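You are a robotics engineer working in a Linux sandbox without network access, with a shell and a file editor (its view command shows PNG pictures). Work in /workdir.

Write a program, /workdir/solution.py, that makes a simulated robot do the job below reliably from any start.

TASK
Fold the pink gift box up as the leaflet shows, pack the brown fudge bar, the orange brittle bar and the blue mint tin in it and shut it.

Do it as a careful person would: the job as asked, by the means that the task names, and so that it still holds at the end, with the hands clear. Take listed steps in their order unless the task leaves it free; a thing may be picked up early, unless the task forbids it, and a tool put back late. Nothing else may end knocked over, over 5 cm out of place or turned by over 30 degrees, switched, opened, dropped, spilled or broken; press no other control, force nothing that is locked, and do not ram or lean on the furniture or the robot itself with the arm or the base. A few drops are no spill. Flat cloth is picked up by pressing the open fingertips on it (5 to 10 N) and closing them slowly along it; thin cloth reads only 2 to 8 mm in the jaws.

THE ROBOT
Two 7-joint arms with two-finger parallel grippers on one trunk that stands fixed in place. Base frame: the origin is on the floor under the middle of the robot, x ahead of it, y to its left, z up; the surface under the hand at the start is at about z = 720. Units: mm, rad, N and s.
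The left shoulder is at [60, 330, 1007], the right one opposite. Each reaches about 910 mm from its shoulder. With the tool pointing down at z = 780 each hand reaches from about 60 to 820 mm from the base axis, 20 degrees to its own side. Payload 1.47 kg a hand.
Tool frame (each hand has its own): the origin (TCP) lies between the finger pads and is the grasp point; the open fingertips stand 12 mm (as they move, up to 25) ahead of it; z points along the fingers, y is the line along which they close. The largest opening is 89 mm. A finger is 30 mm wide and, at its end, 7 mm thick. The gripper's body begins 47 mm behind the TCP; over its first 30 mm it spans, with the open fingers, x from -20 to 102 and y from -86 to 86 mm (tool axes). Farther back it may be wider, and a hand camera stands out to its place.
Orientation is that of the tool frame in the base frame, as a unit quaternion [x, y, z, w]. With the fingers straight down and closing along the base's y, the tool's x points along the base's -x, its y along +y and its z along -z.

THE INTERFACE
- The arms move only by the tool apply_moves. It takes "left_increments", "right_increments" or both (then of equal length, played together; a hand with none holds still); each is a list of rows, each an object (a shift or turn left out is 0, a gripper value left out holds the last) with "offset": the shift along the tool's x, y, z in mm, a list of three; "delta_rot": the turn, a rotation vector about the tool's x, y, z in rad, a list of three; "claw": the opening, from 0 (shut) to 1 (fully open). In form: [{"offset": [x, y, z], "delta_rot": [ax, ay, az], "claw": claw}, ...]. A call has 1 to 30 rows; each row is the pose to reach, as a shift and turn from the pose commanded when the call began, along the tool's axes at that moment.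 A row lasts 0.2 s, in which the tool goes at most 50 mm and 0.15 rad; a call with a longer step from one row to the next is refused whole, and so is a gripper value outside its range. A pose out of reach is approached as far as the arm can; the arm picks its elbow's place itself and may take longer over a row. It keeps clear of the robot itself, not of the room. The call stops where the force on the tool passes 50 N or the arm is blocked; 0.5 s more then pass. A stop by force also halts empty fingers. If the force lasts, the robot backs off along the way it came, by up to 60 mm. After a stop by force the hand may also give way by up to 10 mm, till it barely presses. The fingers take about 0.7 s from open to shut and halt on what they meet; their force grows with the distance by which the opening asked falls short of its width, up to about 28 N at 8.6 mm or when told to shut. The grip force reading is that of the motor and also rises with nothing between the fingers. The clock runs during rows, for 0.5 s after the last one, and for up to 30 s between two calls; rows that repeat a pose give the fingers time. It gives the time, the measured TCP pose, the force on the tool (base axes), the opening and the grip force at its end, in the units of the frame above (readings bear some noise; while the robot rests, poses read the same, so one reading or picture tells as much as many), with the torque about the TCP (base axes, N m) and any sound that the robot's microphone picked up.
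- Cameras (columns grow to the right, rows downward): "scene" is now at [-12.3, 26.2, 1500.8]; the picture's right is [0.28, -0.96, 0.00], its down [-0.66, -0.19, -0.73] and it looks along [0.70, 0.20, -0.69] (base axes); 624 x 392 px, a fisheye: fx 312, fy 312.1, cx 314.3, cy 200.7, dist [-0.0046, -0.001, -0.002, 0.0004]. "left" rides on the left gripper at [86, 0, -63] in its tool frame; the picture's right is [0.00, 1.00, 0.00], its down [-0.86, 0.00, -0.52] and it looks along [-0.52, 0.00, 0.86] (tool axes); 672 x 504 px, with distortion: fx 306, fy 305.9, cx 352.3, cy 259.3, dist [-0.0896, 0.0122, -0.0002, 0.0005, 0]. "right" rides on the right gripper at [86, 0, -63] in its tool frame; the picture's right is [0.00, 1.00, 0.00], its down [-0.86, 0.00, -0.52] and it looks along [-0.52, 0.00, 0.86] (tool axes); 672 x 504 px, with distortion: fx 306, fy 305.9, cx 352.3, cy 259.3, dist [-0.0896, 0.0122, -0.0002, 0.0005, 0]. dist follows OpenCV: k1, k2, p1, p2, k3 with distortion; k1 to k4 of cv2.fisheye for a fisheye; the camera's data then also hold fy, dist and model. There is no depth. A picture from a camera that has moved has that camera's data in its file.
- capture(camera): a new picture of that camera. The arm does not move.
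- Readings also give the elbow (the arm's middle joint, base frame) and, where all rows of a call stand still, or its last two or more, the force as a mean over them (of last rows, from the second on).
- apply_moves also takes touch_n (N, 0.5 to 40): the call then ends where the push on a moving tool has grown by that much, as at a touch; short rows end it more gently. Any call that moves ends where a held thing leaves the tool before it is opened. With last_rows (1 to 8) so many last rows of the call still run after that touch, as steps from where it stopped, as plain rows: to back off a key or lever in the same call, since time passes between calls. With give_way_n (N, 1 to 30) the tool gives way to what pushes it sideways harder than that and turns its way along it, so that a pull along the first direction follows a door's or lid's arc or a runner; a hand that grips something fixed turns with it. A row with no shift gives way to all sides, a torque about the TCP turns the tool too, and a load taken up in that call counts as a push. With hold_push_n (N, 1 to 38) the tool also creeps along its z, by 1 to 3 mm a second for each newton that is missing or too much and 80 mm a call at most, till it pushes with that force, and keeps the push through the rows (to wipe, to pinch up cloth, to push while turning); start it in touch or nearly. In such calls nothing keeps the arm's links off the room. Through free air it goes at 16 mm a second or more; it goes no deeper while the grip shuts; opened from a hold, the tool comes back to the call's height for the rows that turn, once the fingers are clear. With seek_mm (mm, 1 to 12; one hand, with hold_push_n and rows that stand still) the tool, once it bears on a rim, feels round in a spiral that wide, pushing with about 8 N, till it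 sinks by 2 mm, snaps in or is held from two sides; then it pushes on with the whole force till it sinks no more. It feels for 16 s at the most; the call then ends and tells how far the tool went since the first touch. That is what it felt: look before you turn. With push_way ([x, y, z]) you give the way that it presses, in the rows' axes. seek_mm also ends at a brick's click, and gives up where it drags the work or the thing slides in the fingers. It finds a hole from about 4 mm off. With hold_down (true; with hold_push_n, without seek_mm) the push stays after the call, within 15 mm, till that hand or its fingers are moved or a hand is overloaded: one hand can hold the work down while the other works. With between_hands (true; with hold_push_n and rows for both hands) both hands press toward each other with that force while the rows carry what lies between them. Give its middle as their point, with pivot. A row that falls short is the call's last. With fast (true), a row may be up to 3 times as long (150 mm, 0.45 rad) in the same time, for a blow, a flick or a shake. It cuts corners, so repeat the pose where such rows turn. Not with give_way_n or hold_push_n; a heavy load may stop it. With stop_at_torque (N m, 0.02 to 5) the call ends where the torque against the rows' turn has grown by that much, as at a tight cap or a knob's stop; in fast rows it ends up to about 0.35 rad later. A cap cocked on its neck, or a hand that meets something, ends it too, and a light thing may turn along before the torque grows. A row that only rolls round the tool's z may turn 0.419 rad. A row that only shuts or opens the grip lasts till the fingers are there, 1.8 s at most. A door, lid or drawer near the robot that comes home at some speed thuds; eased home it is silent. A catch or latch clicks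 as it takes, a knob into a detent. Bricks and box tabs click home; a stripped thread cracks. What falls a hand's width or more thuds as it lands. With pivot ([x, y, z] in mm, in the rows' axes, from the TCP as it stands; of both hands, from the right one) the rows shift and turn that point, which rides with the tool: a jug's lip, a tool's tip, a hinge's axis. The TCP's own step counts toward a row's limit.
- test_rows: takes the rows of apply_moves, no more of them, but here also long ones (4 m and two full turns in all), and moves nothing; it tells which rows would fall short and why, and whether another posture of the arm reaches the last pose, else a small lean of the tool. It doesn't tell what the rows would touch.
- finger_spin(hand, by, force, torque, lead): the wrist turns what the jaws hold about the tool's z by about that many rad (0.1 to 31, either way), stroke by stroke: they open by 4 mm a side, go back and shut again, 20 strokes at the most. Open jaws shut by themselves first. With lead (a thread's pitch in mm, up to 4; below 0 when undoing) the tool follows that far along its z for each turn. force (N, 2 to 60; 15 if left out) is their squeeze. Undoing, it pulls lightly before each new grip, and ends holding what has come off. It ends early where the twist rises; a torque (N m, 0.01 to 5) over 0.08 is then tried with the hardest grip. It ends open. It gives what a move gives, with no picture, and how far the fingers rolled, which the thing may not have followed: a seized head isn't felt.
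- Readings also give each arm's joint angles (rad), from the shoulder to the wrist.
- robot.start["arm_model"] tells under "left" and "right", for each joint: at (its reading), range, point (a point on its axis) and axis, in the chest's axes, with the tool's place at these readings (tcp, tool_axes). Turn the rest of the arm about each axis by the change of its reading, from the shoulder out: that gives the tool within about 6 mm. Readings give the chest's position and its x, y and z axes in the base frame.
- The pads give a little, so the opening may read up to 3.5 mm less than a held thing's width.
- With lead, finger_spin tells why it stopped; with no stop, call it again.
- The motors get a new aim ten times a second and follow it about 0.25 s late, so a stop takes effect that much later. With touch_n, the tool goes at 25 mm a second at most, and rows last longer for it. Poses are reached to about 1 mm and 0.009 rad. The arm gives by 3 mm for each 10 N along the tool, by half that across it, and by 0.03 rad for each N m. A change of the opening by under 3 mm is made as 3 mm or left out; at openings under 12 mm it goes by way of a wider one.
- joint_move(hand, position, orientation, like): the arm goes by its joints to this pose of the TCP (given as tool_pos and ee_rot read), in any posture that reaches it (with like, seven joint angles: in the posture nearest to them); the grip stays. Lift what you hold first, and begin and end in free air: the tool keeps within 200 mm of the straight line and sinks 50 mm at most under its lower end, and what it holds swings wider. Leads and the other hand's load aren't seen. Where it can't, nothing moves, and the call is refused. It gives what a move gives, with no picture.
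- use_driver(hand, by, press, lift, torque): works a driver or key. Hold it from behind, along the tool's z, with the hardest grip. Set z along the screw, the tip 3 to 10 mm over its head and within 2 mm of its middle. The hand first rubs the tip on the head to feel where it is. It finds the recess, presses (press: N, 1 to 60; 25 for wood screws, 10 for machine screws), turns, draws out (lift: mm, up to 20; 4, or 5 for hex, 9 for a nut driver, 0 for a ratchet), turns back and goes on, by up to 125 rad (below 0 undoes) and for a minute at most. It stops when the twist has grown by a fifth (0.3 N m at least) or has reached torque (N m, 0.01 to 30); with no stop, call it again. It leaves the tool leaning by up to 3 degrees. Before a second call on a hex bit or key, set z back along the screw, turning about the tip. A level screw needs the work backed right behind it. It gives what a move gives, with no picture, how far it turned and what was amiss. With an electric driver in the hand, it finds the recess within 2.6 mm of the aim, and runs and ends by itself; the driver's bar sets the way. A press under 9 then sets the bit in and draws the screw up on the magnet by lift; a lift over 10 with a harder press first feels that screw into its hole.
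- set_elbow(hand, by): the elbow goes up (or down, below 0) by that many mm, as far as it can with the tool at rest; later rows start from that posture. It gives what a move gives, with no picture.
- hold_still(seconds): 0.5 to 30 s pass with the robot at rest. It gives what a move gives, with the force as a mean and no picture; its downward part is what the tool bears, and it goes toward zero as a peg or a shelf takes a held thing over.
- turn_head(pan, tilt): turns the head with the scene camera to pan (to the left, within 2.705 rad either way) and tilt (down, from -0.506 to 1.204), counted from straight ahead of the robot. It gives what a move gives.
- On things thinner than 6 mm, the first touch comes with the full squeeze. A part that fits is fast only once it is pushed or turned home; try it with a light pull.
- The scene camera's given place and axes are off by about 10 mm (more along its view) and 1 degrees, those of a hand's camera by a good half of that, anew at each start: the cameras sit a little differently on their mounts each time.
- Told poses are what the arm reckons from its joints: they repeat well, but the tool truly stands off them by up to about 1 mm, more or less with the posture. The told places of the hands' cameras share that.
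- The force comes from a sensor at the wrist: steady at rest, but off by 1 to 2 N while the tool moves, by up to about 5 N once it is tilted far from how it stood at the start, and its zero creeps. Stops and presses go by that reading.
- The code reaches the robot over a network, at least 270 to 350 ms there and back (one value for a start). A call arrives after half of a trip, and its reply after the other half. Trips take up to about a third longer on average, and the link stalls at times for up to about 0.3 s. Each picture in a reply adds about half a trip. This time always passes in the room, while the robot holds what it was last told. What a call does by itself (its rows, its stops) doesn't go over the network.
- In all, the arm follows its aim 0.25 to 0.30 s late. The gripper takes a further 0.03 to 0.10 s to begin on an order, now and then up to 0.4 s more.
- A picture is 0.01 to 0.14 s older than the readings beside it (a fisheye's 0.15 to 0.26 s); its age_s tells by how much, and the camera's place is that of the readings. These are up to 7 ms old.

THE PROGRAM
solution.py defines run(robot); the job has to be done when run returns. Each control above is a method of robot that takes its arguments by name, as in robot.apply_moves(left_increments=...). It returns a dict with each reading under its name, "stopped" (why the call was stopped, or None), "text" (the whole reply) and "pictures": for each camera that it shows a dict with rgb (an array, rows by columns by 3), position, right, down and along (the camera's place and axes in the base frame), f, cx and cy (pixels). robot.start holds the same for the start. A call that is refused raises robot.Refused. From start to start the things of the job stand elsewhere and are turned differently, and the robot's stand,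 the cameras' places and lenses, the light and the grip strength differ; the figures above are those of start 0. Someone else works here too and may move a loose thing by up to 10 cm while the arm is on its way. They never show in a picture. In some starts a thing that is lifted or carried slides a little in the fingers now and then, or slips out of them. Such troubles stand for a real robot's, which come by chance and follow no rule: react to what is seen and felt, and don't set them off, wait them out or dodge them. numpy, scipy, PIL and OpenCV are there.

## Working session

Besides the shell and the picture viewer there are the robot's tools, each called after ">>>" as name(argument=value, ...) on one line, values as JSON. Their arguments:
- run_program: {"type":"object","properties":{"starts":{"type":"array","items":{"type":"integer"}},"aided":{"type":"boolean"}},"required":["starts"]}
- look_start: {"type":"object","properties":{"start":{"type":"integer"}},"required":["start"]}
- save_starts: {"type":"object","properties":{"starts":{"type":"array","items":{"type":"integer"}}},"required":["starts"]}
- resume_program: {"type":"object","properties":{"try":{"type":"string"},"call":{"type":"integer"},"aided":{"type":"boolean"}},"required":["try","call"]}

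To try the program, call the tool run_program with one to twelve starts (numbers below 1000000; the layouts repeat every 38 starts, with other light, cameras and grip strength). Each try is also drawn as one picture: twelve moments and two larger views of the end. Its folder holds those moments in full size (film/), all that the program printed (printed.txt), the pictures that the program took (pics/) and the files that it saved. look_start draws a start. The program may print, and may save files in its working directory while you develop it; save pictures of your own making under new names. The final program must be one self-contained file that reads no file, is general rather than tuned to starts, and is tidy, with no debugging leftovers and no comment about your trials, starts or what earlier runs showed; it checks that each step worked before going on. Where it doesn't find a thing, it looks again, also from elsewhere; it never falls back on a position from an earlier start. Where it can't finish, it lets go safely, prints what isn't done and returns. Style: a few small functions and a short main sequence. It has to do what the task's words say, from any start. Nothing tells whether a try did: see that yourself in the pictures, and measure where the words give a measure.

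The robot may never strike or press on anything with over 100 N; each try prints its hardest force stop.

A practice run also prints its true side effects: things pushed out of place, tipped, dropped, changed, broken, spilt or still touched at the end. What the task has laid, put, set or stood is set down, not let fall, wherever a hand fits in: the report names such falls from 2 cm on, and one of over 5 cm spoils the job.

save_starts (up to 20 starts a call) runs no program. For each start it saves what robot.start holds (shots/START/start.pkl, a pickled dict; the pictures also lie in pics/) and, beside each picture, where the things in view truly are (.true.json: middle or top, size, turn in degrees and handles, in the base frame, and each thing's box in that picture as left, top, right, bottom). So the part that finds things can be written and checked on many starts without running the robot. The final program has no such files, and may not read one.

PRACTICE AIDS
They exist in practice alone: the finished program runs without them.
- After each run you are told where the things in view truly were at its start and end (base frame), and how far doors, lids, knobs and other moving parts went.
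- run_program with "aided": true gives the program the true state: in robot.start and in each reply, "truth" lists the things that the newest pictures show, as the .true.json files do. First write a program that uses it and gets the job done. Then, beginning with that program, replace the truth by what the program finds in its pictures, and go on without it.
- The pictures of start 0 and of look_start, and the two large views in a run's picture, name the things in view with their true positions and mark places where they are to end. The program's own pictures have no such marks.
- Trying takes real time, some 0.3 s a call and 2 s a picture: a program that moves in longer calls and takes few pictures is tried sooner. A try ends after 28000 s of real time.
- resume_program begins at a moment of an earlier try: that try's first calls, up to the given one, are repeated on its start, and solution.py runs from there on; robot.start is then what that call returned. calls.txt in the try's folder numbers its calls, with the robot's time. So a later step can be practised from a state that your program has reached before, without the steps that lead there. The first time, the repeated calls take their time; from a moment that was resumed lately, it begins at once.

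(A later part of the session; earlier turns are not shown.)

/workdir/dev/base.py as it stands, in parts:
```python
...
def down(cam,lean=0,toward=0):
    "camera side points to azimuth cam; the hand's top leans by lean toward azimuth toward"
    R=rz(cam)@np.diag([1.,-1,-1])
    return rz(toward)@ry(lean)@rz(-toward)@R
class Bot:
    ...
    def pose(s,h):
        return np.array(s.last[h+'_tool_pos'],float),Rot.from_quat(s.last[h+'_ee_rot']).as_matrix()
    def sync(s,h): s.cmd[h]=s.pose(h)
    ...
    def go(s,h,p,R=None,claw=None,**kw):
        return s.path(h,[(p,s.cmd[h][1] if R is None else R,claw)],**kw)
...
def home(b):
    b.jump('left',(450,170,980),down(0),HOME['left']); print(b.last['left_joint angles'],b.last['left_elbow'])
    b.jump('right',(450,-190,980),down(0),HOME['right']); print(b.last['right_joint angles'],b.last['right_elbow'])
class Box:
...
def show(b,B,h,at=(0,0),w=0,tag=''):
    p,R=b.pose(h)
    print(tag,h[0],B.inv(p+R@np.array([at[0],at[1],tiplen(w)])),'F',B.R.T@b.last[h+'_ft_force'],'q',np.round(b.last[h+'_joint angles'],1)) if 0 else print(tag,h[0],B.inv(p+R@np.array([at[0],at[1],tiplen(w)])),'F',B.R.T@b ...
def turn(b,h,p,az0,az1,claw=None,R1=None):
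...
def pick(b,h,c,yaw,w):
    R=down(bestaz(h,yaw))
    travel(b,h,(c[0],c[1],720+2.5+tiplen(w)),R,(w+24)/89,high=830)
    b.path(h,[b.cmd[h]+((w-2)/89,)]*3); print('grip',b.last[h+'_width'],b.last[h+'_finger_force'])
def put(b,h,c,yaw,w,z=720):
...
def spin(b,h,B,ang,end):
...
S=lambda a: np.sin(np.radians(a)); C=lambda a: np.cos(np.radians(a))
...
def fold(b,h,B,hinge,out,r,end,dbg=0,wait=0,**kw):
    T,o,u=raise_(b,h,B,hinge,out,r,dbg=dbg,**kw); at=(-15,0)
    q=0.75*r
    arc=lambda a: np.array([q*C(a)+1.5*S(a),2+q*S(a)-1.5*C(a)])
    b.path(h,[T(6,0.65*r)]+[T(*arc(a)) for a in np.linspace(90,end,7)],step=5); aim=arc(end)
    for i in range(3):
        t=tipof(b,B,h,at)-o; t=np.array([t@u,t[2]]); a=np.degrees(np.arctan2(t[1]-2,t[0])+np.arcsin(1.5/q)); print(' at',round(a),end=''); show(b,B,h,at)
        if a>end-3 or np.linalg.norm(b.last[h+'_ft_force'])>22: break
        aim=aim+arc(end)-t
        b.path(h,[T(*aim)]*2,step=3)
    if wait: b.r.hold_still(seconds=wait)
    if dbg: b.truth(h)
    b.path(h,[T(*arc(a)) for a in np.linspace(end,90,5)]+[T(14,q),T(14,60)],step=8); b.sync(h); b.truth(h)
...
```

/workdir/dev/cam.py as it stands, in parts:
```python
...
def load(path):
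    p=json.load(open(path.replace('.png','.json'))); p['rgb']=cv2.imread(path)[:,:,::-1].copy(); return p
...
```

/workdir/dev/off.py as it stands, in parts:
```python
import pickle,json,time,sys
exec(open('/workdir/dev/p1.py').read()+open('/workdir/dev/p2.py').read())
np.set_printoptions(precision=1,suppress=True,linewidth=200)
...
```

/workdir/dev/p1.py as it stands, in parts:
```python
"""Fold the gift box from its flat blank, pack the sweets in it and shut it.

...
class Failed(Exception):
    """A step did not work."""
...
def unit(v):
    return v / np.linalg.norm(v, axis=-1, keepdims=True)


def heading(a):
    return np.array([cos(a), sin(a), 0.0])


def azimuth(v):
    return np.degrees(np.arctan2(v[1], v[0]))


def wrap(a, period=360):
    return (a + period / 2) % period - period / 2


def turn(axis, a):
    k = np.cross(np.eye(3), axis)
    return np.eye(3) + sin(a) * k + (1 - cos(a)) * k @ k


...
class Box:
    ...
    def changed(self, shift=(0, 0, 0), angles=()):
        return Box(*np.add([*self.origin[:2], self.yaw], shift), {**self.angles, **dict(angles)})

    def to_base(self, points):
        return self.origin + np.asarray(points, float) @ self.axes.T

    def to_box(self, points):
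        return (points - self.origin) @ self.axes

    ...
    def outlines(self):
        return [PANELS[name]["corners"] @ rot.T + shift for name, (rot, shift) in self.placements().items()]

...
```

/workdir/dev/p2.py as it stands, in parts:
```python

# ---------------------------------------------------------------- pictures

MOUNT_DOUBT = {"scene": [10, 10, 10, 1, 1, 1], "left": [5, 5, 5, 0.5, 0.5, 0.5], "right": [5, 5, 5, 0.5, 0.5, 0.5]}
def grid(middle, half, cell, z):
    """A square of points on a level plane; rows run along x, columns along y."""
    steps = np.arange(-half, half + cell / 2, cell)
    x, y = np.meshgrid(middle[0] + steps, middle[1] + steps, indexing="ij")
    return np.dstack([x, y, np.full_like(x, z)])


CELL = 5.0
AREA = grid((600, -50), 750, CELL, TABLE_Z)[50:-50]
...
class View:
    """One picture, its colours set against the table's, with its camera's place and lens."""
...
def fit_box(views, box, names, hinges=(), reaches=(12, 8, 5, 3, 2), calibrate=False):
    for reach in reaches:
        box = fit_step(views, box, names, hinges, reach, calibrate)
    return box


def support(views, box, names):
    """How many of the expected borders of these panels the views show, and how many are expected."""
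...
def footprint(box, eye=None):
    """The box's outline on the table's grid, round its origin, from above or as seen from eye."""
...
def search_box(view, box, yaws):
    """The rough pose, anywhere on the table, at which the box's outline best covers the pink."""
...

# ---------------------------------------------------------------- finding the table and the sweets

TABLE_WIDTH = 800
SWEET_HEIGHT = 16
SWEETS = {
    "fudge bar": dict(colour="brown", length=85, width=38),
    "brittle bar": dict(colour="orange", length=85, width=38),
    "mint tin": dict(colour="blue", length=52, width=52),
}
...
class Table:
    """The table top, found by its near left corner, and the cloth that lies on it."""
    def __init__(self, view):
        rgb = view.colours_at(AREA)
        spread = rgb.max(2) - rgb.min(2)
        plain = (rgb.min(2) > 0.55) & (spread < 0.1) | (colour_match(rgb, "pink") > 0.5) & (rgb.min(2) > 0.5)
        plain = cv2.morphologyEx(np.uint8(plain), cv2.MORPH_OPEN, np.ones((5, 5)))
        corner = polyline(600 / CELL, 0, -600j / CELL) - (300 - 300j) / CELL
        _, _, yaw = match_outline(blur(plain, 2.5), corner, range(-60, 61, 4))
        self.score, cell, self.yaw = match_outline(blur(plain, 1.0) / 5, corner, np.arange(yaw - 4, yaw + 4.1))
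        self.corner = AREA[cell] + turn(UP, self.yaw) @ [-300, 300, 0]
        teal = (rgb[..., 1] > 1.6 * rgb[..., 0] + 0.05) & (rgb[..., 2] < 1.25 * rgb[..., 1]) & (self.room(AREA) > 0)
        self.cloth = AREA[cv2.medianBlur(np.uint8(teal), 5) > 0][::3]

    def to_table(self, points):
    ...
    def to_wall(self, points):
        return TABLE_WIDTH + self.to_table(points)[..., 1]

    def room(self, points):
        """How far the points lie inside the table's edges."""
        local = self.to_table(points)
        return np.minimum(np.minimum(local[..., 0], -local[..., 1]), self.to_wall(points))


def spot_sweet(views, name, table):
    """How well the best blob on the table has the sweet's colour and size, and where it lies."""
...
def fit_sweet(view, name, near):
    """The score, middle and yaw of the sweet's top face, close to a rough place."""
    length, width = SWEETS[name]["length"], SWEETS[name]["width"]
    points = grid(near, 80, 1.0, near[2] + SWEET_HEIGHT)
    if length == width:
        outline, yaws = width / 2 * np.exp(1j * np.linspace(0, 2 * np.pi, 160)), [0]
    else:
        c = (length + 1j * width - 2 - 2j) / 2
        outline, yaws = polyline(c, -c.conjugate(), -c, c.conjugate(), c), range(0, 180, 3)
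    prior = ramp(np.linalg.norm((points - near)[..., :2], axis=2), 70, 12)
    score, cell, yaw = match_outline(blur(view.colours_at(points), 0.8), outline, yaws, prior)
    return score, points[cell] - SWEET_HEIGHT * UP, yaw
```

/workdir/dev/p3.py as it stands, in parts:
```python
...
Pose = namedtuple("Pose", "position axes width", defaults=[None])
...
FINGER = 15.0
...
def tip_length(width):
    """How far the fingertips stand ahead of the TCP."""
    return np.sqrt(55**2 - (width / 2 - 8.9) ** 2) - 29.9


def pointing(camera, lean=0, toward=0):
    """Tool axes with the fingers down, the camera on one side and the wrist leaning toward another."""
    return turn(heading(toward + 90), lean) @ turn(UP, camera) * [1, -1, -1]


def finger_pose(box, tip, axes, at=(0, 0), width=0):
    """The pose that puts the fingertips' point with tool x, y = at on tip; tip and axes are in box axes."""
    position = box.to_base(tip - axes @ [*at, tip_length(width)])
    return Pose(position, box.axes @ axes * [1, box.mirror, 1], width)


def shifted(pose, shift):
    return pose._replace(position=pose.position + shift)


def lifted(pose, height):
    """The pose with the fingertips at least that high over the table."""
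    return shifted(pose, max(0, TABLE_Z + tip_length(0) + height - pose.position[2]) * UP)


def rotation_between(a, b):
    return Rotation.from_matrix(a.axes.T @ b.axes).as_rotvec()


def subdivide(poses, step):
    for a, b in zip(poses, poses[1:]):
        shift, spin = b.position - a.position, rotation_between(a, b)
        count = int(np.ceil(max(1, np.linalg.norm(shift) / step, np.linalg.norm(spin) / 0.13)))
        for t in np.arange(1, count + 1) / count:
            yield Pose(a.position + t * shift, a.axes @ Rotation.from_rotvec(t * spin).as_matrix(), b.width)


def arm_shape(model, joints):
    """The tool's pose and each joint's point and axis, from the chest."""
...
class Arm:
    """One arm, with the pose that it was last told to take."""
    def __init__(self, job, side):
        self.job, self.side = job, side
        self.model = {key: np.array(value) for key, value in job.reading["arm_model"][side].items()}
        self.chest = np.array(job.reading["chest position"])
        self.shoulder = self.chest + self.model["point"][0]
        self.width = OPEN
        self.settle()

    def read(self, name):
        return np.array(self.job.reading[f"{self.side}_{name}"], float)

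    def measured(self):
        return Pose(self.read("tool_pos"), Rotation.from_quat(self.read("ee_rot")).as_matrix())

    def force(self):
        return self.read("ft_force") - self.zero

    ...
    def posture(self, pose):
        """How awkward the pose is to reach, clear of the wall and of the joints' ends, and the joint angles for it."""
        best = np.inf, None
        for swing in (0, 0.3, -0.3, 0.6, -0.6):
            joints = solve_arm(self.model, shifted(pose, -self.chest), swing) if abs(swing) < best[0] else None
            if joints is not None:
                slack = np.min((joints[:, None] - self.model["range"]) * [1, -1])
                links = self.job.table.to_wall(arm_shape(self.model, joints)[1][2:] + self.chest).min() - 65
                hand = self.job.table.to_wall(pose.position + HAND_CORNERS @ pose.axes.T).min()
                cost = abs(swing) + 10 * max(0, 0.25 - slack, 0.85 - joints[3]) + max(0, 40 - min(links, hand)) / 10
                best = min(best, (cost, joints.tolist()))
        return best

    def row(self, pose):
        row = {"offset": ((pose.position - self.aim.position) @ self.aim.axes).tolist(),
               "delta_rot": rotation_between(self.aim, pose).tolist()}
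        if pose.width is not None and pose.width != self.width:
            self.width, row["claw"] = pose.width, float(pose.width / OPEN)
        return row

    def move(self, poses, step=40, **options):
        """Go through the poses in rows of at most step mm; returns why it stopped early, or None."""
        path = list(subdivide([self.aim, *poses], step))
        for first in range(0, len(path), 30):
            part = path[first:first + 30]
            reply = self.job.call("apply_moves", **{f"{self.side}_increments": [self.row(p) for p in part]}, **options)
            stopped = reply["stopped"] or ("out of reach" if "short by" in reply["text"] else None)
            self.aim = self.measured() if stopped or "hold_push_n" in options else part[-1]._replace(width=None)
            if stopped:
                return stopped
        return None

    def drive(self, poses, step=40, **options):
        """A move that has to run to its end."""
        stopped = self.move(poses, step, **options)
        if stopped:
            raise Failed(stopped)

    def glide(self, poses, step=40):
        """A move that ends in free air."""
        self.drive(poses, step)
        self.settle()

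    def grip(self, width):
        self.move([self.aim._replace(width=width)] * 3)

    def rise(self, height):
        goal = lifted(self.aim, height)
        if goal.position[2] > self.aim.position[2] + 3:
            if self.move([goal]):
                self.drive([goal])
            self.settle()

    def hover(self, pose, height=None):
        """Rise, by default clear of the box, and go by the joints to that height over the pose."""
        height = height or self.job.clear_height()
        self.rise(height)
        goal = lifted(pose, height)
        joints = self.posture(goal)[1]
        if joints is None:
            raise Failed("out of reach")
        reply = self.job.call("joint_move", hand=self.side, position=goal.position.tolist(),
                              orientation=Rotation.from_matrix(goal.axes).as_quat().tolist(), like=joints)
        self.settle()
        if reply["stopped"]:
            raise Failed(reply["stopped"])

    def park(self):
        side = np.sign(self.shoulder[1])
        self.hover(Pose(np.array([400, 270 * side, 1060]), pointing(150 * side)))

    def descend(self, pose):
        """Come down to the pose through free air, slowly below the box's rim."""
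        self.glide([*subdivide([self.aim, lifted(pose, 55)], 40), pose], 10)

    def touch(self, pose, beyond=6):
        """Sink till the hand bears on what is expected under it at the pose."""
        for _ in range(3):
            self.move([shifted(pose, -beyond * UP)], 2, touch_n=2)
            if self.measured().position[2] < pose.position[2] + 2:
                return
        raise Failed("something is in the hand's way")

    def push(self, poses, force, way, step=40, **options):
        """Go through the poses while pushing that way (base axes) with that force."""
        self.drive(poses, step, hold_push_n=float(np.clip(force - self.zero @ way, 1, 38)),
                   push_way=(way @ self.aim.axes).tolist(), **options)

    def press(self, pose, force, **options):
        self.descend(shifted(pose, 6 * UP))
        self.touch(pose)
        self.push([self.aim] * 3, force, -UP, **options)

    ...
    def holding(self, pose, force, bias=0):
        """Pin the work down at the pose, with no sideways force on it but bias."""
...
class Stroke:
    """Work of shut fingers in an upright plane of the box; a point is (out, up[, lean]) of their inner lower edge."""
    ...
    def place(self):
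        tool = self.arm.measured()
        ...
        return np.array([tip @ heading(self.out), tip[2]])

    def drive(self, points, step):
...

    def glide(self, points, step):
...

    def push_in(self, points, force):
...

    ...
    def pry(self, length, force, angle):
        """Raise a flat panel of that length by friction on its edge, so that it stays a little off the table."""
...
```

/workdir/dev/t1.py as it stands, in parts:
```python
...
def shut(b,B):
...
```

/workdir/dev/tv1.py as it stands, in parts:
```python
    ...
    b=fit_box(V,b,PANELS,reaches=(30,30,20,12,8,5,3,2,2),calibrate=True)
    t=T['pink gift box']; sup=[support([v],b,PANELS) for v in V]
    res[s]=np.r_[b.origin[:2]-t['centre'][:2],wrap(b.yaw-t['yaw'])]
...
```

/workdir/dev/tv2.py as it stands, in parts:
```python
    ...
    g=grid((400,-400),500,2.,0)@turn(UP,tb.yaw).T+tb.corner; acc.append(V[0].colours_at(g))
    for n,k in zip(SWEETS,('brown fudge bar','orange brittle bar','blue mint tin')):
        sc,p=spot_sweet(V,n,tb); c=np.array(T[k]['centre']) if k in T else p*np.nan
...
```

```bash
cd /workdir && python3 - <<'E'
import re
s=open('dev/p3.py').read()
s=s.replace("0.85 - joints[3]","0.8 - joints[3]")
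s=s.replace('''        path = list(subdivide([self.aim, *poses], step))
''','''        path, width = list(subdivide([self.aim, *poses], step)), self.width
''').replace('''            if stopped:
                return stopped
        return None
''','''            if stopped:
                self.width = width if width == self.width else None
                return stopped
        return None
''')
s=s.replace('''        joints = self.posture(goal)[1]
''','''        if np.allclose(goal.position, self.aim.position, atol=3) and np.allclose(goal.axes, self.aim.axes, atol=0.03):
            return
        joints = self.posture(goal)[1]
''')
s=s.replace('''    def park(self):
        side = np.sign(self.shoulder[1])
        self.hover(Pose(np.array([400, 270 * side, 1060]), pointing(150 * side)))
''','''    def park(self, x=400, y=270, camera=160):
        """Wait high up on the arm's own side, looking at the table."""
        side = np.sign(self.shoulder[1])
        self.hover(Pose(np.array([x, y * side, 1060]), pointing(camera * side)))
''')
open('dev/p3.py','w').write(s)

s=open('dev/p2.py').read()
s=s.replace('''

# ---------------------------------------------------------------- finding the table and the sweets
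''','''

def hanging_on(names):
    """These panels and all that they carry."""
    group = set(names)
    for name, p in PANELS.items():
        if p["parent"] in group:
            group.add(name)
    return group


def is_shown(views, box, names):
    shown, expected = support(views, box, names)
    return shown > 0.3 * expected


def read_hinge(views, box, name):
    def score(other):
        shown, expected = support(views, other, hanging_on([name]))
        return shown - 0.35 * expected

    box = max((box.changed(angles={name: a}) for a in range(-60 if "ear" in name else 0, 131, 6)), key=score)
    return fit_box(views, box, PANELS, [name], (3, 2, 2))


# ---------------------------------------------------------------- finding the table and the sweets
''')
s=s.replace('''        self.cloth = AREA[cv2.medianBlur(np.uint8(teal), 5) > 0][::3]
''','''        self.cloth = KDTree(AREA[cv2.medianBlur(np.uint8(teal), 5) > 0])
''').replace('''np.minimum(np.minimum(local[..., 0], -local[..., 1]), self.to_wall(points))
''','''np.min([local[..., 0], TABLE_DEPTH - local[..., 0], -local[..., 1], self.to_wall(points)], 0)

    def free(self, points):
        """How far the points lie from the table's edges and from the cloth."""
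        return np.minimum(self.room(points), self.cloth.query(points)[0] - 15)
''').replace("TABLE_WIDTH = 800\n","TABLE_WIDTH = 800\nTABLE_DEPTH = 700\n")
s=s.replace("SWEETS = {","Sweet = namedtuple(\"Sweet\", \"name middle yaw\")\nSWEETS = {").replace("width=38)","width=38, grip=36.3)").replace("width=52)","width=52, grip=49)")
s=s.replace("return score, points[cell] - SWEET_HEIGHT * UP, yaw","return score, Sweet(name, points[cell] - SWEET_HEIGHT * UP, yaw)")
open('dev/p2.py','w').write(s)
E
cat > dev/p4.py <<'E'


# ---------------------------------------------------------------- looking

class Job:
    """The robot and what it knows of the scene."""

    def __init__(self, robot):
        self.robot, self.reading = robot, robot.start
        self.arms = [Arm(self, side) for side in ("left", "right")]
        self.mounts = dict.fromkeys(MOUNT_DOUBT, np.zeros(6))
        self.table = Table(View("scene", robot.start["pictures"]["scene"], self.mounts["scene"]))
        self.box = Box(0, 0, 0)

    def call(self, name, **arguments):
        try:
            self.reading = getattr(self.robot, name)(**arguments)
        except self.robot.Refused as refusal:
            raise Failed(refusal) from None
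        return self.reading

    def hands(self):
        """The arm at the box's front and the arm at its lid."""
        return self.arms[::self.box.mirror]

    def clear_height(self):
        return max(90, np.vstack(self.box.outlines())[:, 2].max() - TABLE_Z + 35)

    def look(self, *cameras):
        return [View(c, self.call("capture", camera=c)["pictures"][c], self.mounts[c]) for c in cameras or self.mounts]

    def overviews(self):
        """Views of the whole table, from one set of places after another."""
        for pan, *place in ((0, 400, 270, 160), (-0.3, 560, 200, 0), (0.3, 330, 220, 160)):
            for arm in self.arms:
                arm.park(*place)
            self.call("turn_head", pan=pan, tilt=0.95)
            yield self.look()


def find_blank(job):
    """Search the table for the flat blank; returns the views that show it."""
    for views in job.overviews():
        box = search_box(views[0], job.box, range(0, 360, 4))
        box = fit_box(views, box, PANELS, reaches=(30, 30, 20, 12, 8, 5, 3, 2), calibrate=True)
        if is_shown(views, box, PANELS):
            job.box, job.mounts = box, {view.camera: view.mount for view in views}
            return views
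    raise Failed("the blank was not found")


def find_sweets(job, views):
    """The sweets that the views show on the table."""
    found = []
    for name in SWEETS:
        _, near = spot_sweet(views, name, job.table)
        score, sweet = max((fit_sweet(view, name, near) for view in views), key=lambda fit: fit[0])
        if score > 0.3:
            found.append(sweet)
    return found


def see_sweet(job, arm, sweet):
    """The sweet as the hand's camera shows it, close to where it is thought to be."""
    score, sweet = fit_sweet(job.look(arm.side)[0], sweet.name, sweet.middle)
    if score < 0.3:
        raise Failed(f"the {sweet.name} is not under the hand")
    return sweet


def survey(job):
    """Learn how the cameras sit on their mounts, from views of the blank from all sides."""
    views = job.look("scene")
    for arm, end in zip(job.hands(), (-1, 1)):
        for x, y, height, camera in ((0, 130, 140, 90), (-60, 30, 220, 180), (0, -20, 90, 270)):
            arm.hover(finger_pose(job.box, (x, 43 + y * end, height), pointing(camera * end)))
            views += job.look(arm.side)
        arm.park()
    box = fit_box(views, job.box, PANELS, reaches=(16, 12, 8, 5, 3, 2, 2), calibrate=True)
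    if not all(is_shown([view], box, PANELS) for view in views):
        raise Failed("the blank moved")
    job.box, job.mounts = box, {view.camera: view.mount for view in views}


def see_box(job, hinges=()):
    """Update the box's place and these hinges' angles from where the hands are."""
    views = job.look()
    box = fit_box(views, job.box, set(PANELS) - hanging_on(hinges))
    for name in hinges:
        box = read_hinge(views, box, name)
    job.box = box


def stand_back(job, hinges=()):
    """Take each hand to its own end of the box and look at it from there."""
    for arm in sorted(job.arms, key=lambda arm: arm.aim.position[2]):
        arm.rise(job.clear_height())
    for arm, y, camera in zip(job.hands(), (-130, 150), (270, 90)):
        arm.hover(finger_pose(job.box, (0, y, 140), pointing(camera)))
    see_box(job, hinges)


def achieve(job, what, action, hinges, done):
    """Repeat the action till the pictures show that it is done."""
    for _ in range(4):
        try:
            action()
        except Failed as reason:
            print(f"Trying again to {what}: {reason}")
        stand_back(job, hinges)
        if done(*(job.box.angles[name] for name in hinges)):
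            return
    raise Failed(f"could not {what}")


# ---------------------------------------------------------------- moving the sweets

def grasp_pose(name, middle, camera, lean):
    """The pose that holds a sweet low on its sides, the wrist leaning away from the camera."""
    axes = pointing(camera, lean, camera + 180)
    height = max(9, 3.5 + 4.5 * cos(lean) + FINGER * sin(abs(lean)))
    return Pose(middle + height * UP - (tip_length(SWEETS[name]["width"]) - 4.5) * axes[:, 2], axes)


def plan_carry(job, sweet, goal, cameras):
    """The easiest arm, camera side and lean for taking the sweet, and the camera side for setting it on goal."""
    sides = range(0, 360, 30) if sweet.name == "mint tin" else (sweet.yaw, sweet.yaw + 180)
    plans = []
    for arm in job.arms:
        for lean in (0, 20, -20, 35):
            def easiest(middle, choice):
                way = middle - arm.shoulder
                return min((arm.posture(grasp_pose(sweet.name, middle, camera, lean))[0] + np.linalg.norm(way) / 400
                            + abs(wrap(camera - azimuth(way))) / 400, camera) for camera in choice)

            (cost, side), (more, camera) = easiest(sweet.middle, sides), easiest(goal, cameras)
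            plans.append((cost + more + abs(lean - 3) / 30, arm, side, lean, camera))
    return min(plans, key=lambda plan: plan[0])[1:]


def pick_up(job, arm, sweet, camera, lean):
    """Take the sweet; returns where its middle lies in the tool's axes."""
    size = SWEETS[sweet.name]
    arm.hover(grasp_pose(sweet.name, sweet.middle, camera, lean))
    arm.glide([lifted(grasp_pose(sweet.name, sweet.middle, camera, lean), 70)._replace(width=size["width"] + 26)])
    sweet = see_sweet(job, arm, sweet)
    if size["length"] > size["width"]:
        camera += wrap(sweet.yaw - camera, 180)
    arm.descend(grasp_pose(sweet.name, sweet.middle, camera, lean))
    arm.grip(size["grip"])
    if not holds(arm, sweet.name):
        arm.grip(size["width"] + 26)
        raise Failed(f"the {sweet.name} was not gripped")


def holds(arm, name):
    return arm.read("finger_force") > 2 and abs(arm.read("width") - SWEETS[name]["width"]) < 3


def set_down(arm, name, pose):
    """Lower the sweet to the pose, feeling for room beside it if something is in the way, and let go."""
    along = unit(pose.axes[:, 0] * [1, 1, 0])
    for aside in (0, 3, -3, 6, -6):
        goal = shifted(pose, aside * along)
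        arm.glide([shifted(goal, 45 * UP)], 12)
        arm.move([shifted(goal, -UP)], 3, touch_n=3)
        if arm.measured().position[2] < goal.position[2] + 7:
            arm.grip(SWEETS[name]["width"] + 6)
            return
    raise Failed(f"there is no room for the {name}")


def carry(job, sweet, goal, cameras):
    """Bring the sweet to goal, low over the table and round the lid."""
    arm, side, lean, camera = plan_carry(job, sweet, goal, cameras)
    pick_up(job, arm, sweet, side, lean)
    x, y, _ = job.box.to_box(sweet.middle)
    x = np.copysign(max(abs(x), 160), x)
    corners = [(x, y, 0), (np.copysign(160, x), 0, 0)] if y > 20 and job.clear_height() > 100 else []
    way = [Pose(point, np.eye(3)) for point in (sweet.middle, *map(job.box.to_base, corners), goal)]
    for stop in list(subdivide(way, 200))[:-1]:
        arm.hover(grasp_pose(sweet.name, stop.position, azimuth(stop.position - arm.shoulder) + 130 * (lean < 0), lean), 75)
    pose = grasp_pose(sweet.name, goal, camera, lean)
    arm.hover(pose, 75)
    if not holds(arm, sweet.name):
        raise Failed(f"the {sweet.name} slipped out")
    set_down(arm, sweet.name, pose)
    return arm


# ---------------------------------------------------------------- laying the blank ready

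BLANK_MIDDLE = np.array([0, 43.0, 0])
BLANK_AREA = np.c_[np.argwhere(footprint(Box(0, 0, 0)))[::3] - 60.0] @ np.eye(2, 3) * CELL
FINGER_ROOM = np.array([(x * s, y, 0) for s in (1, -1) for x, y in ((165, 15), (136, -55), (40, -183), (153, 158), (13, 273))])
Shove = namedtuple("Shove", "cost arm poses force step boxes")


def work_place(job):
    """Where the blank should lie: across the robot's middle, within reach and with room round it."""
    places = []
    spots = grid((530, 0), 220, 10.0, 0).reshape(-1, 1, 3)
    for yaw in [*range(-30, 31, 5), *range(150, 211, 5)]:
        box = Box(0, 0, yaw)
        shoulders = [arm.shoulder * [1, 1, 0] + TABLE_Z * UP for arm in job.arms[::box.mirror]]
        reach = np.linalg.norm(spots + box.to_base([(-125, -62, 0), (-145, 15, 0)]) - shoulders, axis=2).max(1)
        wall = job.table.to_wall(spots + box.to_base([(0, -290, 0), (0, 360, 0)])).min(1)
        free = job.table.free(spots + box.to_base(FINGER_ROOM)).min(1)
        cost = (((spots[:, 0, :2] - [530, -20 * box.mirror]) / [40, 70]) ** 2).sum(1) + (wrap(yaw, 180) / 14) ** 2
        cost += np.maximum([reach - 690, 40 - wall, 5 - free], 0).sum(0) / 5 + abs(wrap(yaw - job.box.yaw)) / 25
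        places.append((cost.min(), *spots[cost.argmin(), 0, :2], yaw))
    return Box(*min(places)[1:])


def plan_shove(job, points, along, force, step, boxes):
    """The easiest way to take shut fingers, pressing down with their width along an azimuth, through the points."""
    shoves = []
    for arm in job.arms:
        for camera in (along, along + 180):
            poses = [Pose(point + tip_length(0) * UP, pointing(camera), 0) for point in points]
            cost = arm.posture(poses[0])[0] + arm.posture(poses[-1])[0]
            cost += abs(wrap(camera - azimuth(points[0] - arm.shoulder))) / 600 + abs(points[0][1] - arm.shoulder[1]) / 1000
            shoves.append(Shove(cost, arm, poses, force, step, boxes))
    return min(shoves, key=lambda shove: shove.cost)


def plan_drag(job, box, shift):
    """Under a light press the blank follows the fingers for most of their way, without turning."""
    start = box.to_base(BLANK_MIDDLE + CARD * UP) - 0.2 * shift
    boxes = [box.changed(shift * part) for part in np.linspace(0, 1, 5)]
    return plan_shove(job, [start, start + shift / 0.72], azimuth(shift), 6, 20, boxes)


def plan_spin(job, box, angle, edge):
    """Pushed on an edge near one end, the blank turns about a point toward the other."""
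    lever = edge[1] - BLANK_MIDDLE[1]
    side = np.sign(angle * lever) * box.mirror
    pivot = box.to_base(BLANK_MIDDLE - [0, 105**2 / lever, 0])
    start, finger = box.to_base([(side * (edge[0] + gap), edge[1], 0) for gap in (FINGER + 18, FINGER)])
    angles = np.linspace(0, angle, 8)
    points = np.array([start] + [pivot + turn(UP, a) @ (finger - pivot) for a in angles])
    boxes = [Box(*(pivot + turn(UP, a) @ (box.origin - pivot))[:2], box.yaw + a) for a in angles]
    shove = plan_shove(job, points, box.yaw + angle / 2, 4, 8, boxes)
    tight = min(job.table.free(points).min() - 25, job.table.room(boxes[-1].to_base(BLANK_MIDDLE)) - 100,
                job.table.cloth.query(swept_area(boxes))[0].min() - 15, job.table.to_wall(swept_area(boxes)).min() - 25, 0)
    return shove._replace(cost=shove.cost - tight / 5)


def swept_area(boxes):
    return np.vstack([box.to_base(BLANK_AREA) for box in boxes])


def plan_route(job, goal):
    """Shoves that take the blank to goal: turning wherever there is room for it, else dragging."""
    def remaining(box):
        return goal.to_base(BLANK_MIDDLE) - box.to_base(BLANK_MIDDLE)

    box, route = job.box, []
    while len(route) < 8:
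        angle, distance = np.clip(wrap(goal.yaw - box.yaw), -50, 50), np.linalg.norm(remaining(box))
        spins = [plan_spin(job, box, angle, edge) for edge in ((109, 157), (77, -125)) if abs(angle) > 6]
        spins = [spin for spin in spins if spin.cost < 1.5 or distance < 16]
        if spins:
            route.append(min(spins, key=lambda spin: 100 * spin.cost + np.linalg.norm(remaining(spin.boxes[-1]))))
        elif distance >= 16:
            route.append(plan_drag(job, box, remaining(box) * min(1, 170 / distance)))
        else:
            break
        box = route[-1].boxes[-1]
    return route


def put_aside(job, sweets, area):
    """Carry one sweet that lies in the area to a free place; returns whether there was one."""
    area = KDTree(area * [1, 1, 0] + TABLE_Z * UP)
    for sweet in sweets:
        size = SWEETS[sweet.name]
        spine = sweet.middle + np.outer([-0.5, 0, 0.5], heading(sweet.yaw)) * (size["length"] - size["width"])
        if area.query(spine)[0].min() < 34:
            spots = AREA[::2, ::2].reshape(-1, 3)
            reach = np.min([np.linalg.norm((spots - arm.shoulder)[:, :2], axis=1) for arm in job.arms], 0)
            gaps = [area.query(spots)[0] - 75, job.table.free(spots) - 55, job.table.to_wall(spots) - 140, 790 - reach, reach - 280]
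            gaps += [np.linalg.norm(spots - other.middle, axis=1) - 115 for other in sweets if other is not sweet]
            cost = np.linalg.norm(spots - sweet.middle, axis=1) + 150 * (reach > 690) - 30 * np.minimum(gaps, 0).sum(0)
            carry(job, sweet, spots[cost.argmin()], range(0, 360, 30))
            return True
    return False


def shove_blank(job, shove):
    arm, first = shove.arm, shove.poses[0]
    arm.hover(first)
    arm.press(first, shove.force)
    arm.push([shifted(arm.aim, pose.position - first.position) for pose in shove.poses[1:]], shove.force, -UP, shove.step)


def lay_ready(job):
    """Put aside the sweets that are in the way and slide the blank to where both hands can work on it."""
    goal = None
    for _ in range(20):
        views = find_blank(job)
        goal = goal or work_place(job)
        route = plan_route(job, goal)
        boxes = [job.box] + [box for shove in route for box in shove.boxes]
        fingers = [pose.position for shove in route for pose in shove.poses]
        try:
            if put_aside(job, find_sweets(job, views), np.vstack([swept_area(boxes), boxes[-1].to_base(FINGER_ROOM), *fingers])):
                continue
            if not route:
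                return survey(job)
            shove_blank(job, route[0])
        except Failed as reason:
            print(f"Trying again to lay the blank ready: {reason}")
    raise Failed("could not lay the blank ready")


# ---------------------------------------------------------------- folding

Hold = namedtuple("Hold", "x y camera lean toward force bias", defaults=[(0, 0, 0)])
CREASES = {
    "far side": ((-81.5, 15), Hold(35, -10, 90, 25, 270, 33, (-5, 0, 0))),
    "near side": ((81.5, 15), Hold(-35, -10, 90, 25, 270, 33, (5, 0, 0))),
    "far wing": ((-77, 158), Hold(35, 133, 90, 25, 270, 33, (-5, 0, 0))),
    "near wing": ((77, 158), Hold(-35, 133, 90, 25, 270, 33, (5, 0, 0))),
    "flap": ((0, 198.6), Hold(0, 118, 180, 22, 270, 33, (0, 5, 0))),
}


def pinned(job, worker, start, hold):
    """Bring the worker over its start, look once more, and have the other hand pin the card down."""
    holder = next(arm for arm in job.arms if arm is not worker)
    axes = pointing(hold.camera, hold.lean, hold.toward)
    lowest = -np.sign(axes[2, :2].round(1)) * [FINGER, 4]
    worker.hover(start)
    holder.hover(finger_pose(job.box, (hold.x, hold.y, CARD), axes, lowest))
    see_box(job)
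    pose = finger_pose(job.box, (hold.x, hold.y, CARD), axes, lowest)
    return holder.holding(pose, hold.force, job.box.axes @ hold.bias)


def crease(job, name, angle, seconds):
    """Get under the panel's edge, turn the panel over to that angle and keep it there for a while."""
    hinge, hold = CREASES[name]
    arm, length, out = job.hands()[1], PANELS[name]["length"], PANELS[name]["out"]
    radius = 0.75 * length

    def on_back(a):
        return np.array([radius * cos(a) + 1.5 * sin(a), 2 + radius * sin(a) - 1.5 * cos(a)])

    with pinned(job, arm, Stroke(arm, job.box, hinge, out).pose(length + 9, 0), hold):
        stroke = Stroke(arm, job.box, hinge, out)
        if job.box.angles[name] < 20:
            stroke.pry(length, 15, 38)
        else:
            arm.descend(stroke.pose(length + 14, 4))
        under = [(length * cos(a) - 4, 1 + length * (sin(a) - sin(14))) for a in range(14, 55, 5)]
        stroke.drive([(length + 1, 1), *under], 40)
        stroke.drive([(6, 0.65 * length), *map(on_back, np.linspace(90, angle, 7))], 5)
        aim = on_back(angle)
        for _ in range(3):
            if azimuth(stroke.place() - [0, 2]) > azimuth(on_back(angle - 3) - [0, 2]) or np.linalg.norm(arm.force()) > 22:
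                break
            aim += on_back(angle) - stroke.place()
            stroke.drive([aim] * 2, 3)
        job.call("hold_still", seconds=seconds)
        stroke.glide([*map(on_back, np.linspace(angle, 90, 5)), (length, radius), (length, 60)], 8)


def fold_sides(job):
    for name in ("far side", "near side"):
        achieve(job, f"fold the {name} up", lambda: crease(job, name, 156, 8), [name], lambda side: side > 86)


def sweep_ears(job, end):
    """Sweep both ears at the front (-1) or back (1) end far into the box."""
    arm = job.hands()[end > 0]
    hold = Hold(0, -85, 90, 20, 270, 15) if end > 0 else Hold(0, 110, 270, 20, 90, 15)

    def behind(side, a):
        along, face = np.array([-side * sin(a), end * cos(a), 0]), np.array([side * cos(a), end * sin(a), 0])
        tip = [81.5 * side, 53.2 * end, 6] + 33 * along + face * (1.5 + np.abs(face) @ [FINGER, 4, 0])
        return finger_pose(job.box, tip, pointing(180))

    with pinned(job, arm, behind(1, -75), hold):
        for side in (1, -1):
            arm.glide([lifted(behind(side, -75), 60)])
            arm.descend(behind(side, -75))
            arm.drive([behind(side, a) for a in [*np.linspace(-75, 152, 17), *[152] * (10 if end > 0 else 1)]])
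            arm.glide([*(behind(side, a) for a in np.linspace(152, 60, 6)), lifted(behind(side, 60), 60)])


def fold_ears(job):
    for name, end in (("back", 1), ("front", -1)):
        achieve(job, f"fold the {name} ears in", lambda: sweep_ears(job, end),
                [f"near {name} ear", f"far {name} ear"], lambda *ears: min(ears) > 60)


def roll_front(job, arm):
    """Raise the front wall, roll its top over the ears and press the inner wall down part of the way."""
    if sum(job.box.angles[name] for name in ("front", "top", "inner")) < 25:
        Stroke(arm, job.box, (10, -99), 270).pry(40.5, 13, 52)
    stroke = Stroke(arm, job.box, (-30, 0), 270)
    rising = [(56.6 + 78 * cos(a), 78 * sin(a) - 9) for a in np.linspace(9, 60, 10)]
    stroke.drive([(153, 3), (141, 1), (137, 1), *rising, (74, 61), (57, 61), (40, 60)], 6)
    stroke.drive([(20, 54), (-5, 43), (-2, 28), (3, 20), (8, 15)], 5)
    job.call("hold_still", seconds=3)
    stroke.glide([(0, 24), (-3, 43), (25, 62), (45, 80), (45, 100)], 10)


def straddle_pose(box, y, z, lean, width=None):
    """The inner fingertip at y, z; with no width given, the outer one just outside the front wall."""
    width = width or (y + 58.5) / cos(lean)
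    return finger_pose(box, (-40, y, z), pointing(180, lean, 270), (0, width / 2), width)


def pinch_front(job, arm):
    """Straddle the front wall and squeeze the inner wall against it till its tabs drop into their slots."""
    start = straddle_pose(job.box, -110, 56, 35, 44)
    arm.hover(start, 100)
    arm.glide([arm.aim._replace(width=44), start], 12)
    for points in ([(-65, 59, 35, 44), (-42, 55, 35, 44), (-26, 45, 33, 42)],
                   [(-26, 33, 18), (-27.5, 20, 5), (-28, 4, 0)], [(-36, 4, 0), (-44, 4, 0), (-50, 4, 0)]):
        poses = [straddle_pose(job.box, *point) for point in points]
        if arm.move(poses, 5) and arm.move(poses[-1:], 5):
            arm.drive(poses[-1:], 5)
    arm.grip(0)
    arm.grip(30)


def fold_front(job):
    arm = job.hands()[0]

    def fold():
        with pinned(job, arm, Stroke(arm, job.box, (10, 0), 270).pose(149, 0), Hold(45, 25, 0, 15, 60, 33, (0, -5, 0))):
            roll_front(job, arm)
            pinch_front(job, arm)
            arm.rise(70)

    achieve(job, "lock the front wall", fold, ["front", "top", "inner"], lambda front, *_: front > 78)


def fold_lid_edges(job):
    for name in ("far wing", "near wing"):
        achieve(job, f"fold the {name} in", lambda: crease(job, name, 160, 6), [name], lambda wing: wing > 89)
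    achieve(job, "fold the flap in", lambda: crease(job, "flap", 104, 0.5), ["flap"], lambda flap: flap > 35)


def lift_lid(job):
    arm = job.hands()[1]
    with pinned(job, arm, Stroke(arm, job.box, (0, 0), 90).pose(236, 0), Hold(0, -20, 270, 25, 270, 25, (0, 3, 0))):
        stroke = Stroke(arm, job.box, (0, 0), 90)
        arm.descend(stroke.pose(236, 8))
        stroke.drive([(208, 5)], 8)
        if job.box.angles["back"] + job.box.angles["lid"] < 12:
            arm.touch(stroke.pose(208, 0))
            stroke.origin[2] += stroke.place()[1] - 0.5
            stroke.push_in([(208, 0)] * 10, 9)
            edge = stroke.place()[0]
            arm.aim = stroke.pose(edge, -2)
            stroke.push_in([(edge - 110 * (1 - cos(a)), 110 * sin(a)) for a in np.linspace(0, 22, 12)], 9)
            stroke.drive([(183, 58), (172, 72)], 6)
            stroke.glide([(195, 55), (214, 34), (214, 5)], 12)
        stroke.drive([(203, 3), (189, 4)], 8)
        stroke.drive([(182, 25), (165, 55), (135, 85), (100, 110), (60, 122), (42, 120)], 8)
        job.call("hold_still", seconds=3)
        stroke.glide([(60, 122), (110, 115), (175, 110), (200, 130), (200, 180)], 15)


def raise_lid(job):
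    achieve(job, "raise the lid", lambda: lift_lid(job), ["back", "lid"], lambda back, lid: back + lid > 38)


# ---------------------------------------------------------------- packing and shutting

SEATS = {"fudge bar": (-38, 6, CARD), "brittle bar": (38, 6, CARD), "mint tin": (0, 3, CARD)}


def spread_bars(job, arm):
    """Open the fingers between the bars, which slides them to the sides and leaves room for the tin."""
    def between(width):
        return finger_pose(job.box, (0, 6, 5.5), pointing(270), width=width)

    arm.hover(between(0))
    arm.grip(0)
    arm.descend(between(0))
    arm.drive([between(width) for width in (8, 16, 24, 28, 32, 32, 20, 20)])


def pack_sweets(job):
    for name, seat in SEATS.items():
        views = next(job.overviews())
        sweet = next(sweet for sweet in find_sweets(job, views) if sweet.name == name)
        cameras = [azimuth(job.box.axes @ heading(a)) for a in ((0, 180) if name == "mint tin" else (270,))]
        arm = carry(job, sweet, job.box.to_base(seat), cameras)
        if name == "brittle bar":
            spread_bars(job, arm)
        arm.rise(job.clear_height())
        job.look(arm.side)
    stand_back(job)


def roll_lid(arm, box, lean):
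    """Rock the fingers that pin the lid's ridge to that lean, which the lid then takes."""
    pivot = box.to_box(arm.aim.position + arm.aim.axes @ [7, 0, tip_length(0)])
    now = np.degrees(np.arccos(-arm.aim.axes[2, 2]))
    leans = [*np.linspace(now, lean, int(abs(lean - now) / 2.5) + 2)[1:], lean]
    arm.push([finger_pose(box, pivot, pointing(90, a, 90), (7, 0)) for a in leans], 18, box.axes @ RIDGE_WAY, hold_down=True)


RIDGE_WAY = np.array([0, -sin(12), -cos(12)])


def close_lid(job):
    """One hand rocks the lid down by its ridge while the other tucks the flap in behind the front wall."""
    fore, aft = job.hands()
    aft.hover(Stroke(aft, job.box, (0, 0), 90).pose(195, 58, 35))
    fore.hover(Stroke(fore, job.box, (0, 0), 270).pose(75, 48.5, 30))
    see_box(job)
    box = job.box
    front, back = Stroke(fore, box, (0, 0), 270), Stroke(aft, box, (0, 0), 90)
    front.glide([(75, 90, 30)], 30)
    fore.press(front.pose(47, 47, 30), 12, hold_down=True)
    back.glide([(195, 58, 35)], 30)
    back.drive([(120, 56, 35)], 30)
    back.drive([(52, 56, 35)], 8)
    back.drive([(39.5, 55.8, 35)], 4)
    aft.push([aft.aim] * 8, 18, box.axes @ RIDGE_WAY, hold_down=True)
    fore.glide([shifted(fore.aim, box.axes @ [0, -30, 20])], 10)
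    roll_lid(aft, box, 23)
    tuck = [(38.1 + r * cos(a) + 1.5 * sin(a), 80.7 - r * sin(a) + 1.5 * cos(a), 10)
            for a, r in ((10, 24), (25, 24), (40, 23), (55, 22), (70, 21), (82, 20))]
    front.drive([(85, 90, 10), tuck[0]], 10)
    front.drive(tuck[1:], 4)
    for lean in (18, 14):
        roll_lid(aft, box, lean)
    fore.drive([shifted(fore.aim, box.axes @ [0, -25, 10])], 6)
    fore.glide([shifted(fore.aim, box.axes @ [0, -45, 30])])
    for lean in (6, -2):
        roll_lid(aft, box, lean)
    aft.drive([shifted(aft.aim, 16 * UP)], 2)


def shut_box(job):
    achieve(job, "shut the box", lambda: close_lid(job), ["back", "lid"], lambda back, lid: back + lid > 172)


# ---------------------------------------------------------------- the job

STEPS = {
    "lay the blank ready": lay_ready,
    "fold the sides up": fold_sides,
    "fold the ears in": fold_ears,
    "lock the front wall": fold_front,
    "fold the wings and the flap in": fold_lid_edges,
    "raise the back wall and the lid": raise_lid,
    "pack the sweets": pack_sweets,
    "shut the box": shut_box,
}


def run(robot):
    job, left = Job(robot), list(STEPS)
    try:
        while left:
            STEPS[left[0]](job)
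            left.pop(0)
        print("The box is folded, packed and shut.")
    except Failed as reason:
        print(f"Stopped: {reason}. Not done: {'; '.join(left)}.")
    for arm in job.arms:
        try:
            arm.park()
        except Failed as reason:
            print(f"The {arm.side} hand could not be taken away: {reason}")
E
```

```text
(no output)
```

```bash
cd /workdir && python3 - <<'E'
s=open('dev/p4.py').read()
old=s[s.index("    way = [Pose(point, np.eye(3))"):s.index("    if not holds(arm, sweet.name):\n        raise Failed(f\"the {sweet.name} slipped")]
new='''    way = [Pose(point, np.eye(3)) for point in (sweet.middle, *map(job.box.to_base, corners), goal)]
    stops = [stop.position for stop in subdivide(way, 200)]
    rolls = wrap(side - azimuth(sweet.middle - arm.shoulder)), wrap(camera - azimuth(goal - arm.shoulder))
    for stop, roll in zip(stops, np.linspace(*rolls, len(stops) + 1)[1:]):
        pose = grasp_pose(sweet.name, stop, azimuth(stop - arm.shoulder) + roll, lean)
        arm.hover(pose, 75)
'''
s=s.replace(old,new)
open('dev/p4.py','w').write(s)
E
cat > dev/mock.py <<'E'
import pickle,json,time,sys,traceback,os
exec(''.join(open('/workdir/dev/p%d.py'%i).read() for i in (1,2,3,4)))
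np.set_printoptions(precision=1,suppress=True,linewidth=200)
def caps(m,q,chest,w):
    t,P,A=arm_shape(m,q); P=P+chest; p=t.position+chest; T=lambda *a:p+t.axes@np.array(a,float)
    fa=P[4]+A[4]*250*np.sign((P[3]-P[4])@A[4])
    segs=[(P[0],P[2],55),(P[3],fa,48),(fa,P[4],45),(P[4],P[6],45),(P[6]-t.axes[:,2]*110,T(0,0,-120),42),(T(0,-30-w/3,-70),T(0,30+w/3,-70),24),(T(30,0,-75),T(85,0,-68),22),(T(0,0,-40),T(0,0,10),15)]
    return np.vstack([np.c_[np.linspace(a,b,8),np.full(8,r)] for a,b,r in segs])
class Mock:
    class Refused(Exception): pass
    def __init__(s,n):
        st=pickle.load(open(f'/workdir/shots/{n}/start.pkl','rb')); s.start=st; s.T={}
        for c in ('scene','left','right'):
            for t in json.load(open(f'/workdir/shots/{n}/pics/000_{c}.true.json'))['things']: s.T[t['name']]=t
        s.m={h:{k:np.array(v) for k,v in st['arm_model'][h].items()} for h in ('left','right')}
        s.q={h:np.array(st[h+'_joint angles']) for h in s.m}; s.w={h:89. for h in s.m}; s.chest=np.array(st['chest position']); s.t=0; s.log={}; s.table=None; s.pics=0
    def pose(s,h): return shifted(arm_shape(s.m[h],s.q[h])[0],s.chest)
    def reply(s,stopped=None):
        r=dict(stopped=stopped,text='',clock=s.t); s.t+=0.9
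        for h in s.m:
            p=s.pose(h); r.update({h+'_tool_pos':p.position,h+'_ee_rot':Rotation.from_matrix(p.axes).as_quat(),h+'_ft_force':np.zeros(3),h+'_width':s.w[h]+1,h+'_finger_force':6})
        return r
    def check(s,h):
        st=[f.name for f in traceback.extract_stack()]; i=st.index('run'); tag=st[i+1]; where='/'.join(x for x in st[i+2:-3] if x not in('achieve','<lambda>'))+':'+h[0]
        a,b=(caps(s.m[k],s.q[k],s.chest,s.w[k]) for k in s.m)
        d=(np.linalg.norm(a[:,None,:3]-b[:,:3],axis=2)-a[:,3:]-b[:,3]).min(); c=np.vstack([a[8:],b[8:]])
        for k,v in (('arms',d),('wall',(s.table.to_wall(c[:,:3])-c[:,3]).min()),('lim',100*np.min((s.q[h][:,None]-s.m[h]['range'])*[1,-1]))):
            if v<s.log.get((tag,k),(1e9,))[0]: s.log[tag,k]=(v,where)
    def joint_move(s,hand,position,orientation,like):
        q0=s.q[hand]; z=min(s.pose(hand).position[2],position[2]); lo=1e9
        for t in np.linspace(0,1,14)[1:]: s.q[hand]=q0+t*(np.array(like)-q0); s.check(hand); lo=min(lo,s.pose(hand).position[2])
        if lo<z-22 and lo<830: print('   sink %.0f to %.0f'%(z-lo,lo),[f.name for f in traceback.extract_stack()][-6:-3])
        s.t+=1.5+np.abs(like-q0).max(); return s.reply()
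    def apply_moves(s,touch_n=None,**kw):
        h='left' if 'left_increments' in kw else 'right'; rows=kw[h+'_increments']; p0=s.pose(h); json.dumps(kw); assert len(rows)<=30
        for k,r in enumerate(rows):
            g=Pose(p0.position+p0.axes@r['offset']-s.chest,p0.axes@Rotation.from_rotvec(r['delta_rot']).as_matrix()); s.t+=0.2
            if 'claw' in r: s.w[h]=89*r['claw']; assert 0<=r['claw']<=1
            for _ in range(12):
                t,P,A=arm_shape(s.m[h],s.q[h]); e=np.r_[(g.position-t.position)/300,t.axes@rotation_between(t,g)]
                if np.linalg.norm(e)<1e-4: break
                J=np.c_[np.cross(A,t.position-P)/300,A].T; s.q[h]=s.q[h]+J.T@np.linalg.solve(J@J.T+1e-5*np.eye(6),e)
            else: print('   SHORT',[f.name for f in traceback.extract_stack()][-7:-3])
            if k%3==0 or k==len(rows)-1: s.check(h)
            p=s.pose(h)
            if touch_n and (p.position+p.axes@[0,0,tip_length(s.w[h])])[2]-15*abs(p.axes[2,0])<720.5: return s.reply('touch')
        return s.reply()
    def hold_still(s,seconds): s.t+=seconds; return s.reply()
    def turn_head(s,**k): return s.reply()
def main(n):
    global find_blank,find_sweets,see_sweet,see_box,shove_blank,carry,fit_box,is_shown,work_place
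    R=Mock(n); t=R.T['pink gift box']; S=dict(box=Box(*t['centre'][:2],t['yaw'])); ev=[]
    sw={k:Sweet(k,np.r_[R.T[x]['centre'][:2],720.],R.T[x]['yaw']) for k,x in zip(SWEETS,('brown fudge bar','orange brittle bar','blue mint tin'))}
    def look(job,*c): R.pics+=len(c) or 3; return []
    Job.look=look; fit_box=lambda v,b,*a,**k:b
    def find_blank(job): R.table=job.table; next(job.overviews()); job.box=S['box']
    find_sweets=lambda job,v:list(sw.values()); see_sweet=lambda job,arm,s:s
    def see_box(job,hinges=(),*a,**k): job.look(); job.box=job.box.changed(angles={h:dict(flap=55,back=35,lid=26).get(h,92) if job.box.angles[h]==0 else 90 for h in hinges})
    def shove_blank(job,sh): O['shove_blank'](job,sh); b=S['box']=sh.boxes[-1]; ev.append('%s%s%.0f(%.1f)'%(sh.arm.side[0],'D' if len(sh.poses)==2 else 'S',np.linalg.norm(b.origin-job.box.origin) if len(sh.poses)==2 else b.yaw-job.box.yaw,sh.cost))
    def carry(job,s,goal,cams,*a): 
        p=plan_carry(job,s,goal,cams); ev.append('%s:%s%d'%(p[0].side[0],s.name[0],p[2])+('>%d,%d'%tuple(goal[:2]) if len(cams)>2 else '')); r=O['carry'](job,s,goal,cams,*a); sw[s.name]=Sweet(s.name,goal,p[3]); return r
    t0=time.time(); run(R); b=S['box']
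    print(n,'%d,%d,%d'%(*t['centre'][:2],t['yaw']),'-> %d,%d,%d'%(*b.origin[:2],wrap(b.yaw)),*ev,'t=%d pics=%d'%(R.t,R.pics))
    for (tag,k),(v,w) in R.log.items():
        if v<LIM[k]: print('     ',tag,k,round(v),w)
O=dict(shove_blank=shove_blank,carry=carry); LIM=dict(arms=float(os.environ.get('ARMS',30)),wall=15,lim=8)
_p=print
def print(*a):
    if 'is folded' not in str(a[0]): _p(*a,flush=True)
for n in map(int,sys.argv[1:]): main(n)
E
time ARMS=200 python3 dev/mock.py 1
```

```text
1 567,-147,-163 -> 530,-20,-175 l:f0>390,170 rS-12(0.1) rD132(0.3) l:f0 r:b0 r:m20 t=875 pics=94
      lay_ready arms 119 put_aside/carry/carry/pick_up/hover:l
      fold_sides arms 37 crease/pinned/hover:l
      fold_ears arms 13 sweep_ears/drive/move:r
      fold_front arms 5 fold/roll_front/drive/drive/move:l
      fold_lid_edges arms 36 crease/drive/drive/move:r
      raise_lid arms 65 lift_lid/drive/drive/move:r
      pack_sweets arms 36 stand_back/hover:l
      shut_box arms 85 stand_back/hover:l
real	0m4.071s
user	0m3.992s
sys	0m0.133s
```

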